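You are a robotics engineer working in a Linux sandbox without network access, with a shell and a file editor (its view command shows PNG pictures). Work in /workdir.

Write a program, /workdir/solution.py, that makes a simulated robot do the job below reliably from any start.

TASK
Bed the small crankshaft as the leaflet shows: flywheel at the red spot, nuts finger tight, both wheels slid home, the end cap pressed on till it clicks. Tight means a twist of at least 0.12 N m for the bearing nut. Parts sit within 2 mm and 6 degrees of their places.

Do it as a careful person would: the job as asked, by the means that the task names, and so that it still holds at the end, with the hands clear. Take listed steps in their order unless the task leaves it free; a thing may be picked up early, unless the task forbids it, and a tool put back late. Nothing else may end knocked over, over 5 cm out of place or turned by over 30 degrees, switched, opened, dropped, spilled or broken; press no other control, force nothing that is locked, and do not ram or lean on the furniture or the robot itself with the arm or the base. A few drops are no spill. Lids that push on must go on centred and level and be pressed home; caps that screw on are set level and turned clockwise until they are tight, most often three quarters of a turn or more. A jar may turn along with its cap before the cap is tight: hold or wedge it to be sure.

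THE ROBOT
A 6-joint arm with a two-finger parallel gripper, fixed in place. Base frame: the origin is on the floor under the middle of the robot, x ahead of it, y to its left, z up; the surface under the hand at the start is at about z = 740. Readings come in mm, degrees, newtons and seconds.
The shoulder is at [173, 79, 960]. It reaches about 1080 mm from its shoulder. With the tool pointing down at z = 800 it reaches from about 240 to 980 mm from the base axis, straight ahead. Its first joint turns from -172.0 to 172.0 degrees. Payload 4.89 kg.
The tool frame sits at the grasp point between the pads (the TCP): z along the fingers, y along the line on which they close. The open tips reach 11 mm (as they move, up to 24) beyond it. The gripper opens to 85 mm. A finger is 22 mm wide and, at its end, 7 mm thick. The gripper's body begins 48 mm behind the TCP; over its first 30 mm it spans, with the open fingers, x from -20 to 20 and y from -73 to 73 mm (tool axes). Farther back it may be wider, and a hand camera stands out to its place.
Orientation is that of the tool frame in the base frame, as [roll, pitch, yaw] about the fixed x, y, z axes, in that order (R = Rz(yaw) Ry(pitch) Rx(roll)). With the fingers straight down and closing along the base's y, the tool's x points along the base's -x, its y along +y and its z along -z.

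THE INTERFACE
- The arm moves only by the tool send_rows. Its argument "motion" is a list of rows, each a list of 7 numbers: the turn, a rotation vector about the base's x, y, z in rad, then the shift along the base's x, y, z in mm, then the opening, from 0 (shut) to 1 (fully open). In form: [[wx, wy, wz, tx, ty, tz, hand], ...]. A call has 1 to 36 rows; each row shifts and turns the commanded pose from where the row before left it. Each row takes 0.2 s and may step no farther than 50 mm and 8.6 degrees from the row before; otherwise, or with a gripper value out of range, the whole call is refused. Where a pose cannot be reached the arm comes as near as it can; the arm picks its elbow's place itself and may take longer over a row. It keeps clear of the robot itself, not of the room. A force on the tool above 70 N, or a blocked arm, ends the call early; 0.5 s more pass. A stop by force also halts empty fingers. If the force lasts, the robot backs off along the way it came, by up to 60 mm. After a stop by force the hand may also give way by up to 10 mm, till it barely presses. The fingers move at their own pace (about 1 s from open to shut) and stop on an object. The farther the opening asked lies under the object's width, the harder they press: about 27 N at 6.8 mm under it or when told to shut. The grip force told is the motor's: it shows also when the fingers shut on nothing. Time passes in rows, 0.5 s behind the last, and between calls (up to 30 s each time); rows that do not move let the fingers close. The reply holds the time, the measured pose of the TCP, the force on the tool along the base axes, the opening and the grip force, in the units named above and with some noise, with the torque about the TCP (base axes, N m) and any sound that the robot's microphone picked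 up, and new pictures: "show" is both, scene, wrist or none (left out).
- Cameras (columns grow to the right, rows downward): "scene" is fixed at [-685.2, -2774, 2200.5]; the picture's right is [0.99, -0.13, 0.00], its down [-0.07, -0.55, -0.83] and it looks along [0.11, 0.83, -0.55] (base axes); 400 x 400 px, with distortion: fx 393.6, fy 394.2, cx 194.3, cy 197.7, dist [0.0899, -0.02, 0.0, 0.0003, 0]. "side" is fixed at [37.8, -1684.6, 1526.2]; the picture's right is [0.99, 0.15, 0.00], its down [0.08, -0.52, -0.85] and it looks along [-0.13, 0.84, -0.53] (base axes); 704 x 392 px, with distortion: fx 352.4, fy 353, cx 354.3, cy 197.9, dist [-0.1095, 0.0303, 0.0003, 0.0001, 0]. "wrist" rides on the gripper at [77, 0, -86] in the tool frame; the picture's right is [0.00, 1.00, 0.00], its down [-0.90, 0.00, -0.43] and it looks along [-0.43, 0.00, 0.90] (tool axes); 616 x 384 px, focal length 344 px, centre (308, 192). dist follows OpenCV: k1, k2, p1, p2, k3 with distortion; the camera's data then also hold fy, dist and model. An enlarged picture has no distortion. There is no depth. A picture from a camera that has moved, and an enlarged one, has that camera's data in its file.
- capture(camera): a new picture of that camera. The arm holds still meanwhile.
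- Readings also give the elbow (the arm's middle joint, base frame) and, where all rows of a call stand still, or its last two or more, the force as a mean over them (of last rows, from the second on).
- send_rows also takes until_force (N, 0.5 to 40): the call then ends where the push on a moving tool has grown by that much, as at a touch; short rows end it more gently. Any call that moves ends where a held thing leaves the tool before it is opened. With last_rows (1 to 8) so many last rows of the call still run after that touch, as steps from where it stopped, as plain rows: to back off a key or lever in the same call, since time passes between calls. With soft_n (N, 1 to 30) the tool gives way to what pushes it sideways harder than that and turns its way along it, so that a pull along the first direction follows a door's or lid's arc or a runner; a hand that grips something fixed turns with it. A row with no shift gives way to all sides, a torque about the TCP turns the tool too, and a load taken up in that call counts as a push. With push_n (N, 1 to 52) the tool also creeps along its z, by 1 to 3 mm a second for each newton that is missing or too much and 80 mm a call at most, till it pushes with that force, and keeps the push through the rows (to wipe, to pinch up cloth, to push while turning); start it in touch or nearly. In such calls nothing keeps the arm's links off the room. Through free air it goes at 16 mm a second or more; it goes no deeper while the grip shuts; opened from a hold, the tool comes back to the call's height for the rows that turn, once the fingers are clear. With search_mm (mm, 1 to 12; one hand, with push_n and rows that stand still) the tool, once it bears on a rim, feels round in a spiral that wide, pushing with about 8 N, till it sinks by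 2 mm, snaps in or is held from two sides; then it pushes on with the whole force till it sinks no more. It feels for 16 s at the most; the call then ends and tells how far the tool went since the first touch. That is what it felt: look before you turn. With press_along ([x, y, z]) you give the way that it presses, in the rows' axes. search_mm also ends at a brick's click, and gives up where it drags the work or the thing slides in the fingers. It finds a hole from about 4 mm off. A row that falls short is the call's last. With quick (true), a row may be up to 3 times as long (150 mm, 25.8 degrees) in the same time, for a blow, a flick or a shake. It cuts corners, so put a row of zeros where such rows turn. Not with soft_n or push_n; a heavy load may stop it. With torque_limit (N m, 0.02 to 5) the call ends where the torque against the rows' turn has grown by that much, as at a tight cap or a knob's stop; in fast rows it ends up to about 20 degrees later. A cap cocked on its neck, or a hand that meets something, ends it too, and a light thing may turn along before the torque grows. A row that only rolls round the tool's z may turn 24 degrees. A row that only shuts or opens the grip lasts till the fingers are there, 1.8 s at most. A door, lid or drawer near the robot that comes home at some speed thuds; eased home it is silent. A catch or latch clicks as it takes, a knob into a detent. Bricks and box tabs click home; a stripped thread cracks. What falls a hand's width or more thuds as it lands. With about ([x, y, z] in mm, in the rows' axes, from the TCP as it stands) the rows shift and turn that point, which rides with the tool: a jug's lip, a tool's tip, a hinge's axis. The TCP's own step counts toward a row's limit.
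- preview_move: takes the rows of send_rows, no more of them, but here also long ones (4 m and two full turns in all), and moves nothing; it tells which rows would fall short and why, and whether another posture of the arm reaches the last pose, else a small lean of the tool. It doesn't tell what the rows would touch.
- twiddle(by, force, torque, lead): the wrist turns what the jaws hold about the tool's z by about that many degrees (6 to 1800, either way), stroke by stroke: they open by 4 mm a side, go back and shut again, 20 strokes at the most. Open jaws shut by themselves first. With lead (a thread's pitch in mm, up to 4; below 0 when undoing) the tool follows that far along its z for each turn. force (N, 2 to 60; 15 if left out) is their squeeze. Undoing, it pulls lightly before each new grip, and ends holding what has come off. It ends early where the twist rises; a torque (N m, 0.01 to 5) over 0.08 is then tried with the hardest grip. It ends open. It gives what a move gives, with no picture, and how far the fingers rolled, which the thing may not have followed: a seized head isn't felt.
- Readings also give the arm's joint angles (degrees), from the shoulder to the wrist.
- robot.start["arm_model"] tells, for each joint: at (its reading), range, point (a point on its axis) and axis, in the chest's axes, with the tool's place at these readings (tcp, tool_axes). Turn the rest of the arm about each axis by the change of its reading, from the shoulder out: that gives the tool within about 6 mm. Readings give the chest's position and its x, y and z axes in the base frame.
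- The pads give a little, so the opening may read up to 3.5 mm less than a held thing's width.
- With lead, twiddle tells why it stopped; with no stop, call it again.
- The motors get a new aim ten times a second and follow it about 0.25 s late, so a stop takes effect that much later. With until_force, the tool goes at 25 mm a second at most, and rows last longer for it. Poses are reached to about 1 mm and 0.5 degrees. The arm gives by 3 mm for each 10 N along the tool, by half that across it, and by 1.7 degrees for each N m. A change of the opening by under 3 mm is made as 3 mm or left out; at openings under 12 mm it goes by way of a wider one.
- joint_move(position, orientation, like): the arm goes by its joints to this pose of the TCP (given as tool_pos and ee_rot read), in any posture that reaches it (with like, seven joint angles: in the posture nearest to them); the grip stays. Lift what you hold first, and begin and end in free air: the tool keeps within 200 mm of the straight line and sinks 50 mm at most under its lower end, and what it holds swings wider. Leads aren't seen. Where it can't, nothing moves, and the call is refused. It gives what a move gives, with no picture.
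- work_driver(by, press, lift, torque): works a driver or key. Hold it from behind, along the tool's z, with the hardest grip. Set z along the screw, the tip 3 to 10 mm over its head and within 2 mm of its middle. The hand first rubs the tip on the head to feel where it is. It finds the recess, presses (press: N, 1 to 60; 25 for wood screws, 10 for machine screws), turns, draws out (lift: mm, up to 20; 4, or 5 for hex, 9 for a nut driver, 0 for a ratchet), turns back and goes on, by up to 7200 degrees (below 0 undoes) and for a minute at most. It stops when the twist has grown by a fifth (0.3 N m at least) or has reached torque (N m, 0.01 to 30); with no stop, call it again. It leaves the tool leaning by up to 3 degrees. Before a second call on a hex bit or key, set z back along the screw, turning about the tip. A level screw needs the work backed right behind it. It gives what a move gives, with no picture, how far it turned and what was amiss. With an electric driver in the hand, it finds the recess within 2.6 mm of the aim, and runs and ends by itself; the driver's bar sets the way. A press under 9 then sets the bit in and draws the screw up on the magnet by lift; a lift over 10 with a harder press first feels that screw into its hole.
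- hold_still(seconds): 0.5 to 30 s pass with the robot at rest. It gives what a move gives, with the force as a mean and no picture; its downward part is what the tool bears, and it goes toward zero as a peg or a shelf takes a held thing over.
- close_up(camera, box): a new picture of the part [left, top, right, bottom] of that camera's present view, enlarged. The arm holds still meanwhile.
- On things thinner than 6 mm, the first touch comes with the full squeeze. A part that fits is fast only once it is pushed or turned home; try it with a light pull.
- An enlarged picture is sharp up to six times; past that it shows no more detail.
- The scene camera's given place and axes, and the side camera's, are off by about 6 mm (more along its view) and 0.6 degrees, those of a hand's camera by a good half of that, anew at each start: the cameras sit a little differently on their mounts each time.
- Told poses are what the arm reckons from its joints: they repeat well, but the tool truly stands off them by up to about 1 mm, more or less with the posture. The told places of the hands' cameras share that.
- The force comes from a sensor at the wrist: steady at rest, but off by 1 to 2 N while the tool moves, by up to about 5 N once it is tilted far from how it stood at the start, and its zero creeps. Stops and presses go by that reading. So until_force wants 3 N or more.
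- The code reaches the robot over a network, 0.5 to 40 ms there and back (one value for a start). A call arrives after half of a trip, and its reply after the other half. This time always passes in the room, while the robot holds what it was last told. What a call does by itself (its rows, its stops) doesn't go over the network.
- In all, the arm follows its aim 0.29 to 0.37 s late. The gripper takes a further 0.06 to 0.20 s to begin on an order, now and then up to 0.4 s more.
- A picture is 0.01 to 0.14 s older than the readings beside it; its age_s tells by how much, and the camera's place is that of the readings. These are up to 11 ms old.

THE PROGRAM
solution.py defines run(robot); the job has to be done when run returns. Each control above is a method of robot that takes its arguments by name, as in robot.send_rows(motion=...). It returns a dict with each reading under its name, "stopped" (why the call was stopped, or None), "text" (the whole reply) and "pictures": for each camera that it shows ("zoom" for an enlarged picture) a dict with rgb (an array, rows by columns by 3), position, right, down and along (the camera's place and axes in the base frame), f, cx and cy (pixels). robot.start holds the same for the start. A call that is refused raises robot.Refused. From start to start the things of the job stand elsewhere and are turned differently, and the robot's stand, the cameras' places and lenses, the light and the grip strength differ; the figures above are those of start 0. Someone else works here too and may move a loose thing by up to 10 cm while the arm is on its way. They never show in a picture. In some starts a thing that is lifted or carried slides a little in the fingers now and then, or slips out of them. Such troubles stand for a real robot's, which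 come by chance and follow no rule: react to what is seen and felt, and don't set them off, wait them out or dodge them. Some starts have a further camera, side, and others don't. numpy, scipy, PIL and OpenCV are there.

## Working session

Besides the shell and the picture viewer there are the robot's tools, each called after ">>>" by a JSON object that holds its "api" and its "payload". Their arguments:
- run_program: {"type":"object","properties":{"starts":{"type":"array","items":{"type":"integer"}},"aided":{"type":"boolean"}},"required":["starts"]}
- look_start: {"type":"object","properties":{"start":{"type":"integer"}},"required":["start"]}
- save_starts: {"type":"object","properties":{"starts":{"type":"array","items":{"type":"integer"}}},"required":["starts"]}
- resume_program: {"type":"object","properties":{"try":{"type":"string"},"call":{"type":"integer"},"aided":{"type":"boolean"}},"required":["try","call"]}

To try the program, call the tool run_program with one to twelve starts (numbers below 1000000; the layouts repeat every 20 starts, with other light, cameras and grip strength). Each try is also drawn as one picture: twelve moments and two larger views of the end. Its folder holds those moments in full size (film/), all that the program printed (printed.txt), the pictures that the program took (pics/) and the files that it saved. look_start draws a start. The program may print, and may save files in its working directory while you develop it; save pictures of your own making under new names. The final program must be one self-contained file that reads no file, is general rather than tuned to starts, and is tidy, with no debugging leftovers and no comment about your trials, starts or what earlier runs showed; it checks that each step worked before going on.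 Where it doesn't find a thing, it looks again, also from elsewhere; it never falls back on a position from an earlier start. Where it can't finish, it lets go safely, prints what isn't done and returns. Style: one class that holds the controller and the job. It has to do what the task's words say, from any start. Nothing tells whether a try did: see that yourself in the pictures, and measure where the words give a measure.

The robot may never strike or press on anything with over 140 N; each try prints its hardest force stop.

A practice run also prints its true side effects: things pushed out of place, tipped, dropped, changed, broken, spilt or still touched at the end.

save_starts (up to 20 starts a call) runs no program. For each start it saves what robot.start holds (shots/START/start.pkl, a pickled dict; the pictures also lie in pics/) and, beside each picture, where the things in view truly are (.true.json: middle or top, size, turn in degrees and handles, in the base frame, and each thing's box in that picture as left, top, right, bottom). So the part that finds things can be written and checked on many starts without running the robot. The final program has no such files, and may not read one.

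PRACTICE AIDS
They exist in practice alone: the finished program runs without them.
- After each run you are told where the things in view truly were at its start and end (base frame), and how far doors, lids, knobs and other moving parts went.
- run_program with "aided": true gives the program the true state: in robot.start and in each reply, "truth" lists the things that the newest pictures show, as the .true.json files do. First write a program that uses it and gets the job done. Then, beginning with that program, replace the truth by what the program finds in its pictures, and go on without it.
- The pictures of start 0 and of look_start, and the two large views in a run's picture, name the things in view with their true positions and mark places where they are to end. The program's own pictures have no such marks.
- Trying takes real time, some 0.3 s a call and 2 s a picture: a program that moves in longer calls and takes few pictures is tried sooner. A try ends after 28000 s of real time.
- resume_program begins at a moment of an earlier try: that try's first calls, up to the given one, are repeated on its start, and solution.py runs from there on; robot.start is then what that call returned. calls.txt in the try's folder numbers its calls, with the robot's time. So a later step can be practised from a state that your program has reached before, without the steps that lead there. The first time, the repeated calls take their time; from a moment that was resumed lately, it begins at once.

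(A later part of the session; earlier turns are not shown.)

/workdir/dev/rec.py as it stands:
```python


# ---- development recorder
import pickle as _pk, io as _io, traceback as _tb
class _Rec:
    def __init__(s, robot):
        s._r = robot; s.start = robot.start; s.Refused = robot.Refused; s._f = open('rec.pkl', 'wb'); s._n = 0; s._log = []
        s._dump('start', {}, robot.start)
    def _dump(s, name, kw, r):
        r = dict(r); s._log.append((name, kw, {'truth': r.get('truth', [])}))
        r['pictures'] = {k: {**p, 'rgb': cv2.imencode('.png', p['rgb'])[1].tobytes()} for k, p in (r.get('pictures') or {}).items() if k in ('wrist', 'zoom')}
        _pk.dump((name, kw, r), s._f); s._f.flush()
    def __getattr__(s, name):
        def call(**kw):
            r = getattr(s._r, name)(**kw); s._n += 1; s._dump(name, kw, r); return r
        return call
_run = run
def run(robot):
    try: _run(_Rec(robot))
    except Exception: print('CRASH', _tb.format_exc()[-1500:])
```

```bash
cd /workdir; wc -l src/*.py; cat src/c_map.py src/d_parts.py
```

```text
   834 src/a_geom.py
   235 src/b_arm.py
    99 src/c_map.py
   166 src/d_parts.py
   203 src/e_plan.py
   422 src/f_work.py
  1959 total

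    # ---- mapping the table

    def cover(self, views):
        """A grid on the table, where it shows something not yet known, and where it is bare."""
        xs, ys = np.meshgrid(np.arange(-380, 420, 2.0), np.arange(-560, 621, 2.0), indexing='ij')
        cells = carry(self.base.pose, np.stack([xs, ys, np.full(xs.shape, 9.5)], -1))
        seen, covered = np.zeros((2, *xs.shape))
        known = [thing for thing in self.things if thing is not self.held]
        for view in views:
            pixels = project(view, cells)
            shown = in_picture(view, pixels) & ~pick_pixels(silhouette(view, known + view.hand, 2.0), pixels)
            seen += shown
            covered += shown & pick_pixels(foreground(view, self.table_tint), pixels)
        return cells, covered > 0.6 * seen, covered < 0.4 * seen

    def patches(self, views):
        """The points of each patch of the table that is covered by something not yet known."""
        cells, covered, _ = self.cover(views)
        labels, count = ndimage.label(ndimage.binary_opening(covered, np.ones((2, 2))), np.ones((3, 3)))
        sizes = np.bincount(labels.ravel(), minlength=count + 1)
        return [cells[labels == k] for k in range(1, count + 1) if sizes[k] >= 14]

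    def add(self, kind, model, pose):
        """Enters a thing in the map. A part may be on a stand, and may have to be drawn off a certain way."""
        self.things.append(Bag(kind=kind, shape=model, pose=pose, fitted=False, stand=None, way_off=None, tries=0))
        return self.things[-1]

    def forget(self, thing):
        self.things = [other for other in self.things if other is not thing]

    def add_pillar(self, kind, points, height):
        middle = np.r_[points.mean(0)[:2], self.table]
        return self.add(kind, pillar_shape(points - middle, height), frame(*middle))

    def map_fixtures(self, views):
        """Finds the leaflet, the room's edge, the rack, and the parts that wait on stands."""
        self.table_tint = np.median(np.vstack([tints(v.image)[:200:4, ::4, 1:].reshape(-1, 2) for v in views]), 0)
        self.map_leaflet(views)
        for patch in self.patches(views):
            if norm(np.ptp(patch, axis=0)) > 350 or norm(patch.mean(0) - self.base.pose[:3, 3]) > 520:
                for piece in np.unique(patch[:, :2] // 150, axis=0):
                    self.add_pillar('surroundings', patch[(patch[:, :2] // 150 == piece).all(1)],
                                    330 if norm(np.ptp(patch, axis=0)) > 350 else 60)
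        for kind in STANDS:
            self.map_stand(views, kind)
        pose = self.find_upright(views, SHAPES['rack'], 15.0)
        if pose is not None:
            self.add('rack', SHAPES['rack'], pose)
        cells, _, bare = self.cover(views)
        clear = ndimage.distance_transform_edt(np.pad(bare, 1))[1:-1, 1:-1] * 2 > 62
        self.free_spots = [np.r_[cell[:2], self.table] for cell in cells[::12, ::12][clear[::12, ::12]]]

    def map_stand(self, views, kind):
        """Finds the stand of this kind of part, with the part on it or else bare."""
        stand, height = STANDS[kind]
        pose = self.find_upright(views, joined(WAITING_SHAPES[kind], stand), height)
        if pose is not None:
            part = self.add(kind, SHAPES[kind], pose)
            part.stand, part.way_off = self.add('stand', stand, pose), -pose[:3, :3] @ WAYS_ON.get(kind, -Z)
        elif (pose := self.find_upright(views, stand, height)) is not None:
            self.add('stand', stand, pose)

    def map_leaflet(self, views):
        """Finds the leaflet by the straight edge that it turns to the base."""
        for patch in self.patches(views):
            if len(patch) > 5000 and min(cv2.minAreaRect(np.float32(patch[:, :2]))[1]) > 80:
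                facing = heading(patch.mean(0) - self.base.pose[:3, 3])
                fronts = []
                for yaw in facing + np.arange(-45, 45, 0.5):
                    local = carry(frame(yaw=-yaw), patch)
                    front = np.percentile(local[:, 0], 0.3)
                    fronts.append(((local[:, 0] < front + 8).sum(), yaw, front, local[local[:, 0] < front + 16, 1]))
                _, yaw, front, along = max(fronts, key=lambda each: each[0])
                ends = np.percentile(along, (0.3, 99.7))
                if 300 < np.ptp(ends) < 500:
                    self.add('leaflet', leaflet_shape(np.ptp(ends) + 6),
                             frame(yaw=yaw) @ frame(front, ends.mean(), self.table))

    def find_upright(self, views, model, height):
        """The pose of something that stands square to the base with its origin at that height."""
        points = np.vstack([np.zeros((0, 3)), *self.patches(views)])
        tiles, counts = np.unique(np.round(points[:, :2] / 50), axis=0, return_counts=True)
        for turn in (0, 180, 90, -90):
            guesses = []
            for x, y in 50 * tiles[counts > 15]:
                pose = frame(x, y, self.table + height, heading(self.base.pose[:2, 0]) + turn)
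                near = sorted((view for view in views if in_picture(view, project(view, pose[:3, 3]), 25)),
                              key=lambda view: norm(view.pose[:3, 3] - pose[:3, 3]))[:3]
                guesses += [(*sweep(near, model, [pose], 27, 1.5)[0], near)] if near else []
            best = None
            for _, pose, near in sorted(guesses, key=lambda guess: -guess[0])[:4]:
                thing = Bag(shape=model, pose=pose)
                share = fit(near, thing, (3, 3, 0.3, 0, 0, 1), self.things)
                if share > 0.62 and (best is None or share > best[0]):
                    best = share, thing.pose
            if best:
                return best[1]
        return None

    # ---- finding the loose parts

    def look_at(self, points, height, best_slant=20, earlier=()):
        """A near picture of these points, from where few of them are hidden and unlike the earlier views."""
        target = points.mean(0)
        points = points[::len(points) // 60 + 1]
        near = [(inv(thing.pose), thing.shape.faces) for thing in self.things if thing is not self.held
                and 1 < norm(thing.pose[:3, 3] - target) < 150 + thing.shape.size]
        options = []
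        for yaw, slant, distance in itertools.product(range(0, 360, 30), (20, 5, 35, 50), (200, 250, 320)):
            pose = self.viewpoint(target, distance, yaw + heading(self.base.pose[:2, 0]), slant)
            if reachable(pose):
                eye = carry(pose, self.mount[:3, 3])
                hidden = np.any([screened(carry(back, points), carry(back, eye), faces) for back, faces in near]
                                + [np.zeros(len(points), bool)], axis=0)
                alike = sum(max(0, unit(eye - target) @ unit(view.pose[:3, 3] - target) - 0.75) for view in earlier)
                options.append((8 * hidden.mean() + 16 * alike + abs(slant - best_slant) / 20 + distance / 100
                                + way_between(self.aim, pose, None)[1] / 200, pose))
        return self.look_from([pose for _, pose in sorted(options, key=lambda option: option[0])], target, height)

    def recognise(self, view, patch):
        """The part that best explains the picture at this patch, if any does."""
        radius = np.clip(norm(np.ptp(patch, axis=0)) / 3.5, 9, 30)
        missing = [kind for kind in RESTS if kind not in STANDS and self.lacks(kind)]
        best, best_merit = None, 3
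        for kind in missing:
            for turn, height, period in RESTS[kind]:
                yaws = np.arange(0, period or 1, min(8, 130 / SHAPES[kind].size))
                poses = [frame(*patch.mean(0)[:2], self.table + height, yaw) @ turn for yaw in yaws]
                for _, pose in sweep([view], SHAPES[kind], poses, radius, 1)[:3]:
                    part = Bag(kind=kind, shape=SHAPES[kind], pose=pose)
                    share = fit([view], part, (3, 3, 0.5, 0, 0, 6), self.things, (1.5, 1.2, 0.8, 0.8))
                    covered = pick_pixels(silhouette(view, [part], 1), project(view, patch)).mean()
                    worth = merit([view], part, self.things) * covered ** 3 if share > 0.55 else 0
                    if worth > best_merit:
                        best, best_merit = part, worth
        return best

    def map_parts(self, views):
        """Takes a near look at everything on the table that is not yet known."""
        patches = self.patches(views)
        while patches:
            patches.sort(key=lambda patch: -norm(patch.mean(0) - self.aim[:3, 3]))
            patch = patches.pop()
            size = norm(np.ptp(patch, axis=0))
            wanted = size < 260 and any(self.lacks(kind) for kind in RESTS if kind not in STANDS)
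            view = self.look_at(patch, np.clip(size + 45, 75, 170)) if wanted else None
            if view is None:
                self.add_pillar('unknown', patch, 40)
            for _ in range(4 if view else 0):
                rest = [each for each in self.patches([view]) if len(each) > 22
                        and norm(each[:, None, :] - patch[::len(patch) // 40 + 1], axis=2).min() < 5]
                if not rest:
                    break
                part = self.recognise(view, max(rest, key=len))
                if part:
                    self.add(part.kind, part.shape, part.pose)
                else:
                    self.add_pillar('unknown', max(rest, key=len), 30)

    def lacks(self, kind):
        return sum(thing.kind == kind for thing in self.things) < COUNTS[kind]

    def loose(self, kind):
        return [thing for thing in self.things if thing.kind == kind and not thing.fitted]

    def find_again(self, step, point, quickly):
        """Looks for a part that was last known to be near the point, wherever and however it now lies."""
        kind = step.kind
        self.set_opening(85)
        if quickly and kind not in STANDS:
            self.look_round(point)
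        if self.lacks(kind):
            self.search_table(kind, point)
        for first in [part for part in self.first_parts if part.kind == kind and kind in STANDS]:
            self.search_space(kind, carry(first.pose, first.shape.skin), 1)
        self.search_space(kind, carry(self.base.pose @ step.place, SHAPES[kind].skin), 4)

    def look_round(self, point):
        """Brings the map up to date round a place where something may have been moved or dropped."""
        point, views = np.r_[point[:2], self.table], []
        self.set_opening(85)
        for turn in (-50, 50):
            views.append(self.look_from(self.viewpoint(point, distance, heading(point) + turn * share, slant)
                                        for share in (1, 0.5) for distance in (380, 330) for slant in (15, 28, 0, -15)))
        self.remap([view for view in views if view])

    def remap(self, views):
        """Forgets the loose things that have gone from these pictures, and finds those that are new."""
        loose = [thing for thing in self.things if thing.kind in (*TWINS, 'unknown')]
        for thing in [thing for thing in loose if not thing.fitted and not thing.stand]:
            seen = bare = 0
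            for view in views:
                others = [other for other in self.things if other is not thing] + view.hand
                spot = silhouette(view, [thing]) & ~silhouette(view, others)
                seen, bare = seen + spot.sum(), bare + (spot & ~foreground(view, self.table_tint)).sum()
            if seen > 100 and (bare > 0.7 * seen or thing.kind == 'unknown'):
                self.forget(thing)
        self.map_parts(views)

    def novelties(self, pairs):
        """The points of each piece of space that is filled by something that the map lacks.

        pairs are the first views of the table, each with a new one from the same place.
        """
        grid = np.stack(np.meshgrid(*(np.arange(*span, 4.0) for span in ((-380, 420), (-560, 620), (3, 132))),
                                    indexing='ij'), -1)
        cells = carry(self.base.pose, grid)
        parts = [thing for thing in self.things if thing.kind in TWINS]
        fixtures = [thing for thing in self.things if thing.kind in ('base', 'stand', 'rack', 'leaflet')]
        seen, filled = np.zeros((2, *grid.shape[:3]), np.int8)
        for old, view in pairs:
            was = silhouette(view, self.first_parts, 3)
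            blind = was & silhouette(view, fixtures, 2) | silhouette(view, parts + view.hand, 2.5)
            new = foreground(view, self.table_tint) & (differences(old, view) | was) & ~blind
            new = ndimage.binary_dilation(ndimage.binary_opening(new, np.ones((2, 2))), iterations=2)
            pixels = project(view, cells)
            shown = in_picture(view, pixels) & pick_pixels(new | ~blind, pixels)
            shown &= carry(inv(view.pose), cells)[..., 2] < pick_pixels(depths(view, fixtures), pixels) + 2
            seen += shown
            filled += shown & pick_pixels(new, pixels)
        filled = (filled >= 2) & (filled > 0.75 * seen)
        labels, _ = ndimage.label(ndimage.binary_dilation(filled), np.ones((3, 3, 3)))
        cells, labels = cells[filled], labels[filled]
        return [cells[labels == k] for k in np.nonzero(np.bincount(labels) >= 10)[0]]

    def search_table(self, kind, point):
        """Takes the first pictures of the table again, and looks into what has changed since."""
        self.things = [thing for thing in self.things if thing.kind != 'unknown']
        pairs = [(old, view) for old in self.first_views if (view := self.look_from([old.tool]))]
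        model = SHAPES[kind]
        spaces = [space for space in self.novelties(pairs) if norm(np.ptp(space[:, :2], axis=0)) > 0.7 * model.size]
        spaces.sort(key=lambda space: abs(np.log(2.5 * len(space) / len(model.skin)))
                    + norm((space.mean(0) - point)[:2]) / 300)
        guards = [self.add_pillar('unknown', space, space[:, 2].max() - self.table) for space in spaces]
        for space in spaces[:5]:
            self.search_space(kind, space, 10)
        for guard in guards:
            self.forget(guard)
        self.remap([view for _, view in pairs])

    def search_space(self, kind, points, lots):
        """Looks from three sides for a missing part in the space that these points fill."""
        if not self.lacks(kind):
            return
        model, views = SHAPES[kind], []
        low = points[points[:, 2] < points[:, 2].min() + 2 * model.size]
        for slant in (15, 40, 40):
            view = self.look_at(low, max(70, 2.8 * model.size, norm(np.ptp(low, axis=0))), slant, views)
            views += [view] if view else []
        others = [thing for thing in self.things if thing.kind != 'unknown']
        for poses in itertools.islice(likely_poses(kind, points), lots if len(views) > 1 else 0):
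            part = coarse_to_fine(views, kind, poses, others)
            found = sorted(support([view], part, others)[0] for view in views)
            if part.share > 0.6 and found[-2] > 5 and sum(found) > 0.35 * support(views, part)[1]:
                if part.merit > 100 or self.could_lie(part):
                    self.add(kind, model, part.pose)
                    return

    def could_lie(self, part):
        """Whether a part could lie so: sunk into nothing, and borne by something."""
        cloud = self.cloud(part.pose[:3, 3], part.shape.size + 10, self.loose('unknown'))
        height = box_round(part, part.pose)[0, 0, 2] - self.table
        return height > -3 and overlap(part.shape, part.pose, cloud) < 4 and (
            height < 3 or overlap(part.shape, moved(part.pose, -5 * Z), cloud) > 2)
```

```bash
cd /workdir; cat src/f_work.py
```

```text
    # ---- taking and letting go

    def still_there(self, part):
        """Looks for the part from where the hand is, and corrects its pose."""
        view = self.picture(part.pose[:3, 3], np.clip(2.6 * part.shape.size, 70, 190))
        others = [thing for thing in self.things if thing is not part]
        if part.stand:
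            model = WAITING_SHAPES[part.kind]
            both = Bag(shape=joined(model, part.stand.shape), pose=part.pose)
            fit([view], both, (1.5, 1.5, 0.3, 0, 0, 0.5), [thing for thing in others if thing is not part.stand],
                (2, 1.2, 0.8, 0.8))
            along = np.abs(both.pose[:3, 1])
            seen = best_fit([view], model, [both.pose], 0.2 + np.r_[along, 0, 0, 0], others, (1.2, 0.8))
        else:
            turned = [placed(frame(yaw=yaw) @ part.pose, part.pose[:3, 3]) for yaw in range(-16, 17, 4)]
            swept = [pose for _, pose in sweep([view], part.shape, turned, 12, 1)[:2]]
            seen, shifted = (best_fit([view], part.shape, poses, (1.5, 1.5, 0.3, 0, 0, 3), others)
                             for poses in ([part.pose], swept))
            seen = shifted if shifted.share > seen.share + 0.08 else seen
        if seen.share > 0.55:
            part.pose = seen.pose
        return seen.share > 0.55

    def take(self, grip, anyhow):
        """Tries to pick the part up; with anyhow, a second try may also hold it by a narrower place than was meant."""
        part, planned = grip.part, grip.part.pose @ inv(grip.in_hand)
        self.set_opening(grip.opening)
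        self.failed.append(planned)
        part.tries += 1
        if part.tries < 5 and not self.travel(planned @ frame(z=-HOVER)):
            return
        if part.tries == 5 or not self.still_there(part):
            self.lose(part, part.pose[:3, 3])
            return
        tool = part.pose @ inv(grip.in_hand)
        if norm(way_between(planned, tool, None)) > min(4, grip.gap + 1):
            self.failed.pop()
            return
        self.reach(tool @ frame(z=-32), 0.8)
        if self.move(tool, step=5, settle=2, until_force=8):
            self.set_opening(0)
            narrower = grip.width - self.reading['width']
            if -3.2 < narrower < max(4, 0.4 * grip.width * (anyhow and part.tries > 1)):
                off = (inv(self.tool()) @ part.pose - grip.in_hand)[:3, 3] * (1, 0, 1)
                part.in_hand, self.held = moved(grip.in_hand, off), part
                part.width = grip.width if narrower < 4 else self.reading['width']
                may_be_caught = not part.stand and box_round(part, part.pose)[0, 0, 2] > self.table + 3
                self.shift(grip.way_out, step=12, **({'until_force': 25} if may_be_caught else {}))
                part.stand, part.way_off, part.tries = None, None, 0
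                self.failed.pop()
                return
            self.set_opening(grip.opening)
        self.move(tool @ frame(z=-HOVER))
        if not self.still_there(part):
            self.lose(part, part.pose[:3, 3])

    def let_go(self, way=-Z):
        """Takes the push along that way off the part, opens, and draws the hand back."""
        part, self.held = self.held, None
        pushed = (self.aim - self.tool())[:3, 3] @ way
        if pushed > 1:
            self.shift(-pushed * way, settle=1)
        part.pose = self.tool() @ part.in_hand
        self.set_opening(part.width + RELEASE)
        self.move(self.aim @ frame(z=-45), step=15)

    def see_held(self):
        """Finds how far the part has slid down in the fingers, or swung round between them."""
        part, model, tool = self.held, HELD_SHAPES[self.held.kind], self.tool()
        pose, pivot = tool @ part.in_hand, frame(z=tip_length(part.width) - 5)
        view = self.picture(pose[:3, 3], np.clip(2.8 * part.shape.size, 55, 150))
        aside = unit(np.cross(tool[:3, 1], Z))
        down = np.cross(aside, tool[:3, 1])
        swings = (0,) if part.kind == 'nut' else range(-30, 31, 3)
        swung = [tool @ pivot @ frame(pitch=swing) @ inv(pivot) @ part.in_hand for swing in swings]
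        guesses = (sweep([view], model, swung, 10, 0.5, (down,))[:3]
                   + sweep([view], model, [pose], 10, 0.5, (down,))
                   + sweep([view], model, swung, 8, 1, (down, aside))[:2])
        options = []
        for guess in [pose] + [guess for _, guess in guesses]:
            seen = best_fit([view], model, [guess], (0.3, 0.2, 1, 0.1, 0.4, 0.1), (), (1.5, 1.2, 0.8, 0.6),
                            np.c_[aside, tool[:3, 1], down])
            slide = (seen.pose - pose)[:3, 3]
            doubt = (min(0.09, 0.02 * norm(turn_between(pose, seen.pose))) + min(0.12, 0.04 * abs(slide @ aside))
                     + 0.005 * norm(slide))
            options.append((seen.share - doubt, seen.pose))
        part.in_hand = inv(tool) @ max(options, key=lambda option: option[0])[1]

    def put_aside(self, berth_for):
        """Puts the part in the hand down on a free spot, at the tool pose that berth_for gives."""
        part = self.held
        self.travel(self.raised(self.aim, self.table + 120))
        if not self.held:
            return
        self.see_held()
        tool = berth_for(part.in_hand, part.width, slack=1)
        if tool is None or not self.travel(moved(tool, 15 * Z)):
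            self.set_down()
        elif self.held:
            self.move(moved(tool, -1.2 * Z), step=3, settle=1, until_force=5)
            if self.held:
                self.let_go()
                part.pose = at_rest(part.kind, tool @ part.in_hand, self.table)

    def set_down(self):
        """Lowers whatever is in the hand onto a free spot, just as it hangs, and lets it go."""
        part = self.held
        for spot, cloud in self.open_spots(part) if part else ():
            tool = moved(self.aim, spot - carry(self.aim, part.in_hand[:3, 3]))
            tool = moved(tool, Z * (self.table + 12 - lowest(tool, self.bulk())))
            if reachable(tool) and self.room(tool, self.bulk(), cloud) > 5 and self.travel(tool) and self.held:
                self.shift(-25 * Z, step=2.5, settle=1, until_force=5)
                if self.held:
                    self.let_go()
                    self.lose(part, spot)
            if not self.held:
                return

    def fetch(self, step):
        """Gets a part for the step into the hand, held so that it can go to its place."""
        searches, dead_ends, dice = 0, 0, np.random.default_rng(0)
        for _ in range(20):
            if self.astray is not None:
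                point, self.astray = self.astray, None
                self.find_again(step, point, quickly=not searches and not dead_ends)
                searches += 1
            grip, berth_for = self.plan(step) or self.plan(step, dice) or (None, None)
            if grip:
                self.take(grip, anyhow=bool(berth_for))
                if self.held and berth_for:
                    self.put_aside(berth_for)
                if self.held:
                    return
            elif dead_ends < 3:
                dead_ends += 1
                self.astray = self.base.pose[:3, 3]
                for part in self.loose(step.kind):
                    self.lose(part, part.pose[:3, 3])
            else:
                break
        raise RuntimeError(f'no {step.kind} could be found and picked up')

    # ---- putting on

    def way_on(self, step):
        return self.base.pose[:3, :3] @ step.way

    def base_in_view(self, view):
        """The base's pose as this picture shows it, which takes up the arm's error hereabouts."""
        others = [thing for thing in self.things if thing.fitted]
        others += [Bag(shape=self.held.shape, pose=view.tool @ self.held.in_hand)] if self.held else []
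        seen = best_fit([view], self.base.shape, [self.base.pose], (0.6, 0.6, 0.4, 0, 0, 0.1), others)
        return seen.pose if seen.share > 0.5 else self.base.pose

    def play_of_keep(self, view, place):
        """How far the keep sits off this place on its studs."""
        others = [thing for thing in self.things if thing.fitted and thing.kind != 'keep']
        others += [self.base, Bag(shape=self.held.shape, pose=view.tool @ self.held.in_hand)]
        seen = best_fit([view], SHAPES['keep'], [place], (0.6, 0.6, 0, 0, 0, 0.5), others)
        return (seen.pose - place)[:3, 3] * (seen.share > 0.5)

    def offer(self, step):
        """Brings the part before its place and looks; gives the tool pose at which it is on, if there is one."""
        part, place = self.held, carry(self.base.pose, step.place[:3, 3])
        cloud = self.cloud(place, 400)
        tool = self.berth_on_base(step, part.in_hand, part.width, self.base.pose, cloud, slack=1)
        if tool is None or not self.travel(moved(tool, -(step.entry - step.early + 16) * self.way_on(step))):
            return None
        if not self.held:
            return None
        self.see_held()
        view = self.picture(place, 150)
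        base_pose = self.base_in_view(view)
        if step.kind == 'oiler':
            base_pose = moved(base_pose, self.play_of_keep(view, base_pose @ moved(step.place, -10 * Z)))
        cloud = carry(base_pose @ inv(self.base.pose), cloud)
        return self.berth_on_base(step, part.in_hand, part.width, base_pose, cloud, slack=1)

    def slide_on(self, step, tool):
        """Brings the part to the tool pose along the step's way, and feels about where it catches.

        An oiler would tip over if it were dragged, so it gets one straight push only.
        """
        way, entry, slender = self.way_on(step), step.entry - step.early, step.kind == 'oiler'
        enough = 1.5 if step.kind == 'pinion' else 3.5

        def short():
            return (tool - self.tool())[:3, 3] @ way

        self.reach(moved(tool, -(entry + 3) * way), 0.3, 10)
        for attempt in range(1 if slender else 3):
            if attempt:
                self.send([[0.0] * 6 + [self.opening / 85]] * 5, push_n=6 + 8 * attempt, press_along=way.tolist(),
                          search_mm=3)
                self.aim = self.tool()
                self.mind_the_grip(self.aim)
            if self.held and short() >= enough:
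                self.shift((short() + (1.5 if step.early else 5)) * way, step=2.5, settle=2, until_force=10)
            if not self.held or slender and short() < -2.5:
                break
            if short() < enough:
                return True
        self.shift(min(0, short() - entry - 16) * way, step=5)
        return False

    def run_down(self, seat, short):
        """Turns the nut between the fingers till it stops; tells whether it is tight.

        The hand drifts as it turns, so it is set back over the seat after each run.
        """
        for _ in range(8):
            self.reading = self.robot.twiddle(by=900, force=15, torque=NUT_TORQUE, lead=NUT_PITCH)
            self.aim, self.opening = self.tool(), self.reading['width']
            if self.reading['stopped']:
                break
            short = max(0, short - NUT_PITCH * 900 / 360)
            self.move(placed(self.aim, seat + short * Z), step=2.5, settle=1, until_force=8)
        return 'torque asked' in str(self.reading['stopped']) and self.reading['width'] > 21

    def tighten(self, step, part):
        """Runs the nut down its stud; tells by how much it is then short of its seat, or None if it has gone."""
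        self.held, short = None, step.early
        seat = np.r_[self.tool()[:2, 3], self.table + KEEP_TOP + 3 + tip_length(part.width)]
        for attempt in range(3):
            if attempt:
                round_nut = placed(round_nut, seat + max(0, short) * Z)
                if not self.travel(moved(round_nut, 30 * Z)):
                    continue
                self.move(round_nut, step=5, settle=1, until_force=8)
            tight = self.run_down(seat, short)
            round_nut = self.aim
            if not tight:
                self.set_opening(part.width + 10)
            self.shift(45 * Z, step=15)
            short = self.inspect(step, part)
            if tight and (short is None or short < 2.5):
                return 0.0
            if short is None or short > 6 and not tight:
                return short
        raise RuntimeError('a nut would not run down tight')

    def clicked(self):
        return 'snap' in self.heard or 'click' in self.heard

    def press_cap(self, way):
        """Presses the cap on, a little harder each time, till it clicks."""
        for _ in range(16):
            if self.clicked() or -np.array(self.reading['ft_force']) @ way > 50:
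                break
            self.shift(2 * way, settle=2)

    def push_home(self, step, force):
        """Pushes a wheel or the cap along the shaft, with a fingertip on either side of the shaft's end."""
        way, half = self.way_on(step), -(SHAPES[step.kind].corners @ step.way).min()
        self.set_opening({'flywheel': 16, 'pinion': 14, 'end cap': 4}[step.kind])
        tool = frame(*step.place[:3, 3] - (half + 10.5) * step.way, heading(step.way), -15) @ DOWN
        start = moved(self.base.pose @ tool @ frame(z=5 - tip_length(self.opening)), -17 * way)
        if self.travel(start):
            self.shift((21 + force / 2) * way, step=2.5, settle=2, until_force=force)
            if step.kind == 'end cap':
                self.press_cap(way)
            self.move(start)

    def inspect(self, step, part):
        """Looks at the part on the base, and tells by how much it is short of its place; None if it is not there.

        Unless it is seen to be home, it is looked at from three sides, of which two have to agree.
        """
        upright, way = step.way[2] != 0, self.way_on(step)
        turns = {'nut': turns_about(Z, 60)[:10], 'crankshaft': turns_about(Y, 36)}.get(step.kind, [frame()])
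        spread = np.r_[0.3 + 2 * np.abs(step.way), 1, 4 if step.kind == 'crankshaft' else 1, 3 if upright else 1]
        others = [thing for thing in self.things if thing is not part]
        home, views, sights = self.base.pose @ step.place, [], []
        part.pose = home
        for slant in (45, 30, 15) if upright else (5, 35, 20):
            view = self.look_at(carry(home, part.shape.skin), 120, slant, views)
            if view:
                views.append(view)
                place = self.base_in_view(view) @ step.place
                poses = [moved(place, -short * way) @ turn
                         for short in np.arange(-1, step.entry, 1.5) for turn in turns]
                poses = [pose for _, pose in sweep([view], part.shape, poses, 0.5, 0.5)[:3]]
                seen = best_fit([view], part.shape, poses, spread, others, axes=place)
                if seen.share > 0.55:
                    sights.append(((place - seen.pose)[:3, 3] @ way, seen.pose))
                    if sights[-1][0] < 1.3:
                        break
        if not sights:
            return None
        short, pose = sorted(sights, key=lambda sight: sight[0])[(len(sights) - 1) // 2]
        if short >= 2 and sum(abs(other - short) < 1.5 for other, _ in sights) < 2:
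            return None
        part.pose = moved(placed(pose, home[:3, 3]), -short * way)
        return short

    def release(self, step, part):
        """Lets the part go and pushes it home if need be; tells by how much it is short, or None if it has gone."""
        if step.kind == 'end cap':
            self.press_cap(self.way_on(step))
        if self.held:
            self.let_go(self.way_on(step))
        if step.kind == 'flywheel':
            self.push_home(step, 8)
        short = self.inspect(step, part)
        for force in (12, 20, 30) if step.kind in WAYS_ON else ():
            if short is not None and (short > 1.3 or step.kind == 'end cap' and not self.clicked()):
                self.push_home(step, force)
                short = self.inspect(step, part)
        return short

    def seat(self, step):
        """Finishes the step once the part is on, and checks it; tells whether the part is home."""
        part = self.held
        short = self.tighten(step, part) if step.kind == 'nut' else self.release(step, part)
        if short is None:
            print(f'The {step.kind} is not seen in its place and has to be found again.')
            self.lose(part, part.pose[:3, 3])
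        else:
            part.fitted, part.way_off = short < 2, -self.way_on(step)
        return part.fitted

    def install(self, step):
        """Fetches a part and puts it in its place; tries again, with a new grip if need be, where that fails."""
        misses = 0
        for _ in range(6 * len(step.aims)):
            if not self.held:
                self.fetch(step)
                misses = 0
            self.heard = ''
            tool = self.offer(step)
            if tool is not None and self.slide_on(step, tool @ step.aims[misses % len(step.aims)]):
                if self.seat(step):
                    return
            elif self.held:
                misses += 1
                if tool is None or misses >= len(step.aims):
                    self.put_aside(self.table_berths(step, self.held, 0, 62))
        raise RuntimeError(f'the {step.kind} would not go on')

    # ---- turning the crank

    def see_crank(self, crank):
        """The bedded crankshaft's pose with the crank straight down, and by how much it is turned from that."""
        home, views = self.base.pose @ frame(z=SHAFT_Z), []
        target, along = carry(home, -10 * Z), heading(home[:2, 1])
        for slant in (0, 24):
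            for distance in (200, 250):
                poses = sorted((self.viewpoint(target, distance, along + yaw, slant) for yaw in (0, 180)), key=strain)
                if view := self.look_from(poses, target, 80):
                    views.append(view)
                    break
        others = [thing for thing in self.things if thing is not crank]
        seen = best_fit(views, crank.shape, [home @ frame(pitch=roll) for roll in range(-90, 91, 5)],
                        (1, 1, 0.5, 0.2, 3, 0.2), others, axes=home)
        if seen.share < 0.55:
            return home, None
        crank.pose = placed(seen.pose, home[:3, 3])
        return placed(home, seen.pose[:3, 3]), turn_between(home, seen.pose) @ home[:3, 1]

    def hang_crank(self):
        """Turns the shaft in its bearings, by the webs, till the crank hangs straight down; tells whether it does.

        Each turn is made a little short, so that the crank does not swing over to the other side.
        """
        crank = next(thing for thing in self.things if thing.kind == 'crankshaft')
        grip = GRIPS['crankshaft'][0]
        for tries_left in range(7, -1, -1):
            home, roll = self.see_crank(crank)
            if roll is None or abs(roll) < 3 or not tries_left:
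                return roll is not None and abs(roll) < 6
            on_webs = min((frame(yaw=yaw) @ DOWN @ frame(z=grip.depth - tip_length(grip.width)) for yaw in (90, -90)),
                          key=lambda tool: strain(home @ tool))
            tool = home @ frame(pitch=np.clip(0.87 * roll, -25, 25)) @ on_webs
            self.set_opening(grip.width + 16)
            if self.travel(tool @ frame(z=-HOVER)):
                self.reach(tool @ frame(z=-25), 0.5)
                if self.move(tool, step=5, settle=2, until_force=8):
                    self.set_opening(grip.width - 4)
                    self.move(home @ on_webs, settle=2)
                    self.set_opening(grip.width + RELEASE)
                self.move(self.aim @ frame(z=-HOVER), step=15)

    # ---- the whole job

    def get_ready(self):
        """Finds the base, and maps everything round it."""
        for _ in range(3):
            self.mount, self.things = self.told_mount, []
            self.base = self.find_base()
            self.things.append(self.base)
            if self.calibrate():
                break
        else:
            raise RuntimeError('the base could not be measured')
        self.first_views = self.survey_views()
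        self.map_fixtures(self.first_views)
        self.map_parts(self.first_views)
        self.first_parts = [Bag(**vars(thing)) for thing in self.things if thing.kind in (*TWINS, 'unknown')]

    def work(self):
        """Does the job, or as much of it as can be done, and ends with the hand empty and clear."""
        done = 0
        try:
            self.get_ready()
            for each in STEPS:
                self.install(each)
                done += 1
                if each.kind == 'crankshaft':
                    self.hang_crank()
            if not self.hang_crank():
                print('The crank is not seen to hang straight down.')
            print('The crankshaft is bedded, with all parts on.')
        except Exception as trouble:
            left = [f'{count} x {kind}' for kind, count in Counter(each.kind for each in STEPS[done:]).items()]
            print(f'Stopped: {trouble}. Not fitted:', ', '.join(left) or 'nothing')
        self.set_down()
        self.travel(self.raised(self.aim, self.table + 300))


def run(robot):
    CrankshaftFitter(robot).work()
```

```bash
cd /workdir; cat runs/041_start317/calls.txt | cut -c1-110 | sed -n 135,232p; cat dev/build.sh dev/x3.py
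```

```text
135 212.2 s capture
136 216.8 s send_rows
137 216.8 s close_up
138 221.7 s send_rows
139 223.0 s send_rows
140 223.0 s close_up
141 226.7 s send_rows
142 226.7 s close_up
143 258.6 s send_rows
144 258.6 s close_up
145 260.0 s send_rows
146 263.7 s send_rows
147 265.0 s send_rows
148 266.3 s send_rows
149 266.3 s close_up
150 267.9 s send_rows
151 267.9 s close_up
152 271.0 s send_rows
153 271.0 s close_up
154 275.9 s send_rows
155 277.2 s send_rows
156 277.2 s close_up
157 281.6 s send_rows
158 281.6 s close_up
159 312.5 s send_rows
160 317.9 s send_rows
161 317.9 s capture
162 320.4 s send_rows
163 321.7 s send_rows
164 321.7 s capture
165 324.3 s send_rows
166 324.3 s capture
167 326.6 s send_rows
168 326.7 s capture
169 329.4 s send_rows
170 329.4 s capture
171 332.0 s send_rows
172 332.0 s capture
173 334.2 s send_rows
174 334.2 s capture
175 336.9 s send_rows
176 336.9 s capture
177 339.7 s send_rows
178 339.7 s capture
179 344.8 s send_rows
180 344.8 s close_up
181 349.7 s send_rows
182 351.0 s send_rows
183 351.0 s close_up
184 354.7 s send_rows
185 354.7 s close_up
186 387.4 s send_rows
187 387.4 s close_up
188 392.4 s send_rows
189 392.4 s close_up
190 396.8 s send_rows
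191 396.8 s close_up
192 427.7 s send_rows
193 433.1 s send_rows
194 434.4 s send_rows
195 434.4 s capture
196 437.0 s send_rows
197 437.0 s capture
198 439.5 s send_rows
199 439.5 s capture
200 441.9 s send_rows
201 441.9 s capture
202 444.7 s send_rows
203 444.7 s capture
204 447.3 s send_rows
205 447.3 s capture
206 449.5 s send_rows
207 449.5 s capture
208 452.3 s send_rows
209 452.3 s capture
210 455.1 s send_rows
211 455.1 s capture
212 460.2 s send_rows
213 460.2 s close_up
214 461.4 s send_rows
215 465.7 s send_rows
216 467.0 s send_rows
217 468.3 s send_rows
218 468.3 s close_up
219 469.4 s send_rows
220 472.5 s send_rows
221 473.9 s send_rows
222 473.9 s close_up
223 506.6 s send_rows
224 506.6 s close_up
225 511.6 s send_rows
226 511.6 s close_up
227 516.0 s send_rows
228 516.0 s close_up
229 547.7 s send_rows
#!/bin/bash
cd /workdir; cat src/[a-z]_*.py > dev/core.py; cat dev/core.py $1 dev/rec.py > solution.py; python -c "import ast;ast.parse(open('solution.py').read())"


_log = open('log.txt', 'w')
import warnings; warnings.simplefilter('ignore')
def _show(T): return np.r_[T[:3,3], Rotation.from_matrix(T[:3,:3]).as_euler('xyz', degrees=True)[::-1]].round(1).tolist()
def _L(s, *a): print(f"[{s.robot._n}]", *a, file=_log, flush=True)
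_SH = []; _bf = best_fit; _fit = fit; _FS = []
def best_fit(*a, **k):
    r = _bf(*a, **k); _SH.append(round(float(r.share), 2)); return r
def fit(*a, **k):
    r = _fit(*a, **k); _FS.append(round(float(r), 2)); return r
def _wrap(name):
    f = getattr(CrankshaftFitter, name)
    def g(s, *a, **k):
        before = s.held.in_hand.copy() if s.held else None
        p0 = a[0].pose.copy() if name == 'still_there' else None
        old = list(s.things); n0 = s.robot._n; h0 = len(_SH); f0 = len(_FS)
        if name == 'install' and a[0] is STEPS[0]: _pk.dump([Bag(**{**vars(v), 'maps': None}) for v in s.first_views], open('first.pk', 'wb'))
        if name in ('install', 'find_again'): _pk.dump({k: v for k, v in s.__dict__.items() if k not in ('robot', 'reading', 'send', 'first_views')}, open(f'state{n0}.pk', 'wb'))
        r = f(s, *a, **k)
        if name in ('base_in', 'calibrate', 'find_upright'): _L(s, 'SH', name, r is not None, sorted(_FS[f0:])[::-1][:3]); return r
        if name in ('still_there', 'inspect', 'see_held', 'play_of_keep'): _L(s, 'SH', name, (a[-1].kind if name in ('still_there', 'inspect') else s.held.kind).replace(' ', '_'), _SH[h0:])
        B = inv(s.base.pose)
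        if name == 'plan': _L(s, '== plan', a[0].kind, r and (_show(B @ r[0].part.pose), 'cost %.1f' % r[0].cost, 'in_hand', _show(r[0].in_hand), r[0].opening), 'ASIDE' if r and r[1] else '', 'DICE' if len(a) > 1 else '')
        elif name == 'still_there': _L(s, name, r, _show(inv(p0) @ a[0].pose))
        elif name == 'see_held': _L(s, name, (s.held.in_hand - before)[:3,3].round(1), turn_between(before, s.held.in_hand).round(1), 'w', s.reading['width'])
        elif name == 'base_in_view': _L(s, name, _show(B @ r)[:4])
        elif name == 'slide_on': _L(s, name, r, 'off', (B[:3,:3] @ (s.tool() - a[1])[:3,3]).round(1), 'F', (B[:3,:3] @ s.reading['ft_force']).round(0), 'calls', s.robot._n - n0, str(s.reading['stopped'])[:50])
        elif name == 'inspect': _L(s, name, r if r is None else 'short %.1f' % r, _show(B @ a[1].pose))
        elif name == 'lose': _L(s, '!! lose', a[0].kind, carry(B, a[1]).round(), 'DROP' if before is not None else 'not held')
        elif name == 'novelties': _L(s, name, [(carry(B, p.mean(0)).round().tolist(), len(p)) for p in r])
        elif name in ('remap', 'map_parts', 'search_space', 'search_table'): _L(s, name, [(t.kind[:4], _show(B @ t.pose)) for t in s.things if not any(t is o for o in old)])
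        elif name == 'install': pass
        elif name == 'see_crank': _L(s, name, _show(B @ r[0])[:3], r[1] if r[1] is None else round(r[1], 1), _SH[h0:], [(t['centre'], t['foot_top_z']) for _, _, q in s.robot._log[-1:] for t in q['truth'] if 'crank' in t['name']])
        elif name == 'play_of_keep': _L(s, name, (B[:3,:3] @ r).round(2))
        elif name == 'offer': _L(s, name, r is not None and _show(B @ r))
        else: _L(s, name, r, str(s.reading['stopped'] or '')[:40], s.heard[-12:], _show(B @ s.tool())[:3])
        return r
    setattr(CrankshaftFitter, name, g)
for _n in 'base_in calibrate find_upright play_of_keep install find_again plan still_there take see_held base_in_view offer slide_on tighten push_home press_cap inspect put_aside set_down map_parts search_space search_table novelties lose see_crank'.split():
    if hasattr(CrankshaftFitter, _n): _wrap(_n)


def _report(s):
    t = open('log.txt').read()
    print('drops', t.count('DROP'), 'moved', t.count('not held'), 'plans', t.count('== plan'), 'offerF', t.count('offer False'), 'slideF', t.count('slide_on False'), 'rolls', [l.split('] ')[2].split()[0] for l in t.splitlines() if 'see_crank' in l])
    _pk.dump((s.mount, [(t.kind, t.pose, None, t.shape.solids) for t in s.things]), open('map.pk', 'wb'))
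    if 'truth' in s.robot.start and s.base:
        s.look_from(s.viewpoint(carry(s.base.pose, (0, 0, 60)), 380, heading(s.base.pose[:2, 3]), k) for k in (20, 35, 5))


def run(robot):
    s = CrankshaftFitter(robot)
    try: s.work()
    finally: _report(s)
```

View /workdir/runs/041_start317/film.png

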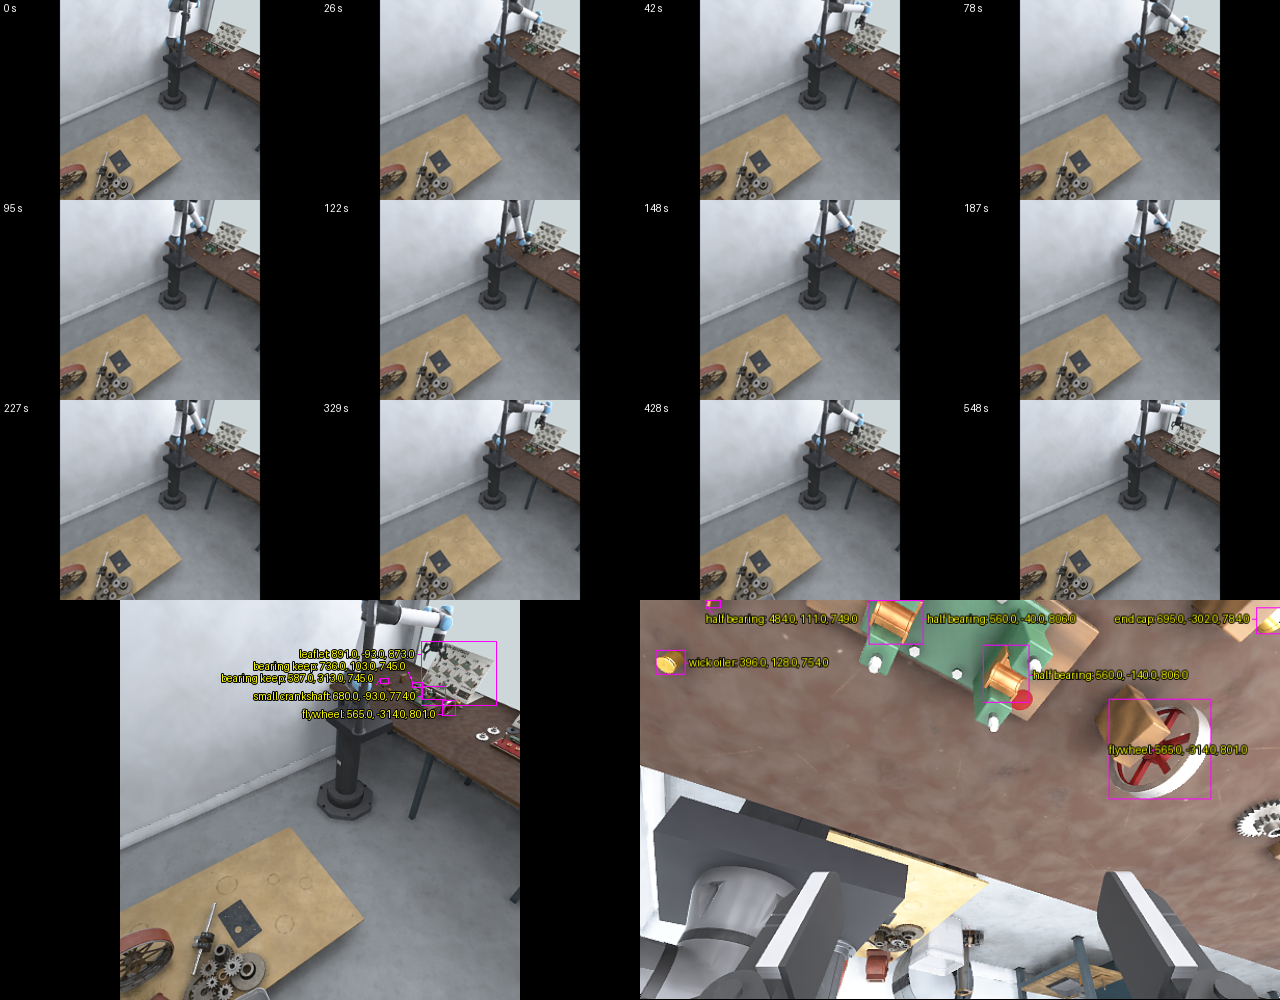

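```bash
cd /workdir; bash dev/build.sh dev/x3.py; cat dev/rec.py; cat dev/rp.py; cat dev/pics.py
```

```text
# ---- development recorder
import pickle as _pk, io as _io, traceback as _tb
class _Rec:
    def __init__(s, robot):
        s._r = robot; s.start = robot.start; s.Refused = robot.Refused; s._f = open('rec.pkl', 'wb'); s._n = 0; s._log = []
        s._dump('start', {}, robot.start)
    def _dump(s, name, kw, r):
        r = dict(r); s._log.append((name, kw, {'truth': r.get('truth', [])}))
        r['pictures'] = {k: {**p, 'rgb': cv2.imencode('.png', p['rgb'])[1].tobytes()} for k, p in (r.get('pictures') or {}).items() if k in ('wrist', 'zoom')}
        _pk.dump((name, kw, r), s._f); s._f.flush()
    def __getattr__(s, name):
        def call(**kw):
            r = getattr(s._r, name)(**kw); s._n += 1; s._dump(name, kw, r); return r
        return call
_run = run
def run(robot):
    try: _run(_Rec(robot))
    except Exception: print('CRASH', _tb.format_exc()[-1500:])
import sys,pickle,time,glob,os
_src=''.join(open(f).read() for f in sorted(glob.glob('/workdir/src/[a-z]_*.py')))
_f=f'/tmp/core_{os.getpid()}.py'; open(_f,'w').write(_src); exec(compile(_src,_f,'exec'))
np.set_printoptions(precision=2,suppress=True,linewidth=170)
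def recs(run):
    out=[]
    with open(glob.glob(f'/workdir/runs/*{run}/rec.pkl')[-1] if '/' not in run else run,'rb') as f:
        while True:
            try: out.append(pickle.load(f))
            except EOFError: return out
def dec(r):
    r=dict(r); r['pictures']={k:{**p,'rgb':cv2.imdecode(np.frombuffer(p['rgb'],np.uint8),1)} for k,p in r['pictures'].items()}; return r
class Fake:
    Refused=KeyError
    def __init__(s,run): s.R=recs(run); s.start=dec(s.R[0][2]); s.i=0
    def __getattr__(s,name):
        def call(**kw):
            s.i+=1
            if s.i>=len(s.R): raise EOFError('end of record')
            assert s.R[s.i][0]==name,(s.i,name,s.R[s.i][0]); return dec(s.R[s.i][2])
        return call
def allviews(s,R):
    """call number -> view, with the fitter's present mount"""
    out={}; keep=s.reading
    for i,(n,kw,r) in enumerate(R):
        if 'tool_pos' in r: s.reading=r
        if i and r['pictures']: v=s.view_of(list(dec(r)['pictures'].values())[0]); v.w=s.reading['width']; out[i]=v
    s.reading=keep
    return out
def draw(v,things,others=(),k=1,col=(0,0,255)):
    im=cv2.resize(np.uint8(v.image),None,fx=k,fy=k)
    for t in things:
        o,px,n=visible_edges(v,t,others)
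        for p in px: cv2.circle(im,tuple((((p+.5)*k-.5)*16).astype(int)),12,col,-1,cv2.LINE_AA,4)
    return im
def sheet(ims,f,cols=3):
    ims=list(ims)
    while len(ims)%cols: ims.append(ims[0]*0)
    cv2.imwrite(f,np.vstack([np.hstack(ims[i:i+cols]) for i in range(0,len(ims),cols)])[...,::-1])
def show(T): return np.r_[T[:3,3],Rotation.from_matrix(T[:3,:3]).as_euler('xyz',degrees=True)[::-1]]
RUNS=[os.path.basename(f) for f in sorted(glob.glob('/workdir/runs/01[456]_*'),key=lambda f:int(f.split('start')[1])%20)]
def loadmap(run):
    f=Fake(run); s=CrankshaftFitter(f); s.mount,T=pickle.load(open(f'/workdir/runs/{run}/map.pk','rb'))
    for kind,pose,part,solids in T:
        t=s.add(kind,STANDS[part][0] if kind=='stand' and part else SHAPES[kind] if kind in SHAPES else shape(solids,spacing=3 if kind=='unknown' else 5 if kind=='leaflet' else 12),pose)
        if kind in STANDS: t.way_off=-pose[:3,:3]@WAYS_ON.get(kind,-Z)
    s.base=s.things[0]; s.table=s.base.pose[2,3]; s.f=f
    s.free_spots=[carry(s.base.pose,(x,y,0)) for x in range(-300,200,24) for y in range(-440,520,24)]
    return s
def nearest_view(V,t):
    return min(V,key=lambda v:norm(project(v,t.pose[:3,3])-np.array(v.image.shape[1::-1])/2))
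def crop(im,v,t,k=1,r=110):
    c=((project(v,t.pose[:3,3])+.5)*k).astype(int); p=cv2.copyMakeBorder(im,r,r,r,r,cv2.BORDER_CONSTANT); return p[c[1]:c[1]+2*r,c[0]:c[0]+2*r]

def loadstate(run,n=None):
    """the fitter as it stood at the last state dump up to call n"""
    f=Fake(run); s=CrankshaftFitter(f); d=glob.glob(f'/workdir/runs/*{run}')[-1]
    ns=sorted(int(os.path.basename(p)[5:-3]) for p in glob.glob(d+'/state*.pk')); k=max(x for x in ns if n is None or x<=n)
    s.__dict__.update(pickle.load(open(f'{d}/state{k}.pk','rb'))); s.f=f; f.i=k
    s.reading=next(r for _,_,r in f.R[k::-1] if 'tool_pos' in r)
    for t in s.things:
        if t.kind in SHAPES: t.shape=SHAPES[t.kind]
    return s
from rp import *
ims=[]
for a in sys.argv[2:]:
    run,ns=a.split(':'); R=recs(run)
    for n in ns.split(','):
        n=next(k for k in range(int(n),0,-1) if R[k][2]['pictures'])
        im=list(dec(R[int(n)][2])['pictures'].values())[0]['rgb'].copy(); im=cv2.resize(im,(616,384)); cv2.putText(im,f'{run} {n}',(5,15),0,.5,(0,255,255)); ims.append(im)
sheet(ims,'/workdir/dev/a.png',int(sys.argv[1]))
```

>>> {"api": "run_program", "payload": {"starts": [317]}}

```text
start 317: the program ran to its end; ended at 1499 s after 509 calls; force stops 0; side effects: none; picture: runs/042_start317/film.png
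truly, at the start (base frame, mm): small crankshaft middle [680.0, -93.0, 774.0], turned 180.0 degrees; half bearing middle [424.0, -119.0, 749.0], turned 13.0 degrees; half bearing middle [484.0, 111.0, 749.0], turned -96.0 degrees; bearing keep middle [587.0, 313.0, 745.0], turned 5.0 degrees; wick oiler middle [396.0, 128.0, 754.0], turned 18.0 degrees; half bearing middle [796.0, 200.0, 749.0], turned -98.0 degrees; half bearing middle [503.0, 164.0, 749.0], turned -86.0 degrees; bearing keep middle [736.0, 103.0, 745.0], turned -68.0 degrees; flywheel middle [565.0, -314.0, 801.0], turned 90.0 degrees; bearing nut middle [737.0, 25.0, 745.0], turned -122.0 degrees; end cap middle [695.0, -302.0, 784.0], turned 90.0 degrees
truly, at the end (base frame, mm): small crankshaft middle [561.0, -94.0, 805.0], turned 1.0 degrees; half bearing middle [560.0, -140.0, 806.0], turned 90.0 degrees; half bearing middle [560.0, -140.0, 824.0], turned -90.0 degrees; bearing keep middle [560.0, -140.0, 838.0], turned 0.0 degrees; wick oiler middle [560.0, -140.0, 848.0], turned -14.0 degrees; half bearing middle [560.0, -40.0, 806.0], turned -90.0 degrees; half bearing middle [560.0, -40.0, 824.0], turned -90.0 degrees; bearing keep middle [560.0, -40.0, 838.0], turned 0.0 degrees; wick oiler middle [560.0, -40.0, 848.0], turned -68.0 degrees; flywheel middle [560.0, -171.0, 814.0], turned 6.0 degrees; bearing nut middle [587.0, -140.0, 848.0], turned -133.0 degrees; bearing nut middle [587.0, -40.0, 848.0], turned -65.0 degrees; bearing nut middle [533.0, -140.0, 848.0], turned 175.0 degrees; bearing nut middle [533.0, -40.0, 848.0], turned 107.0 degrees; end cap middle [560.0, -194.0, 815.0], turned 0.0 degrees; leaflet middle [891.0, -93.0, 873.0], turned -90.0 degrees
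The crankshaft is bedded, with all parts on.
drops 0 moved 0 plans 17 offerF 0 slideF 1 rolls ['10.0', '0.1', '10.6', '-1.4']
```

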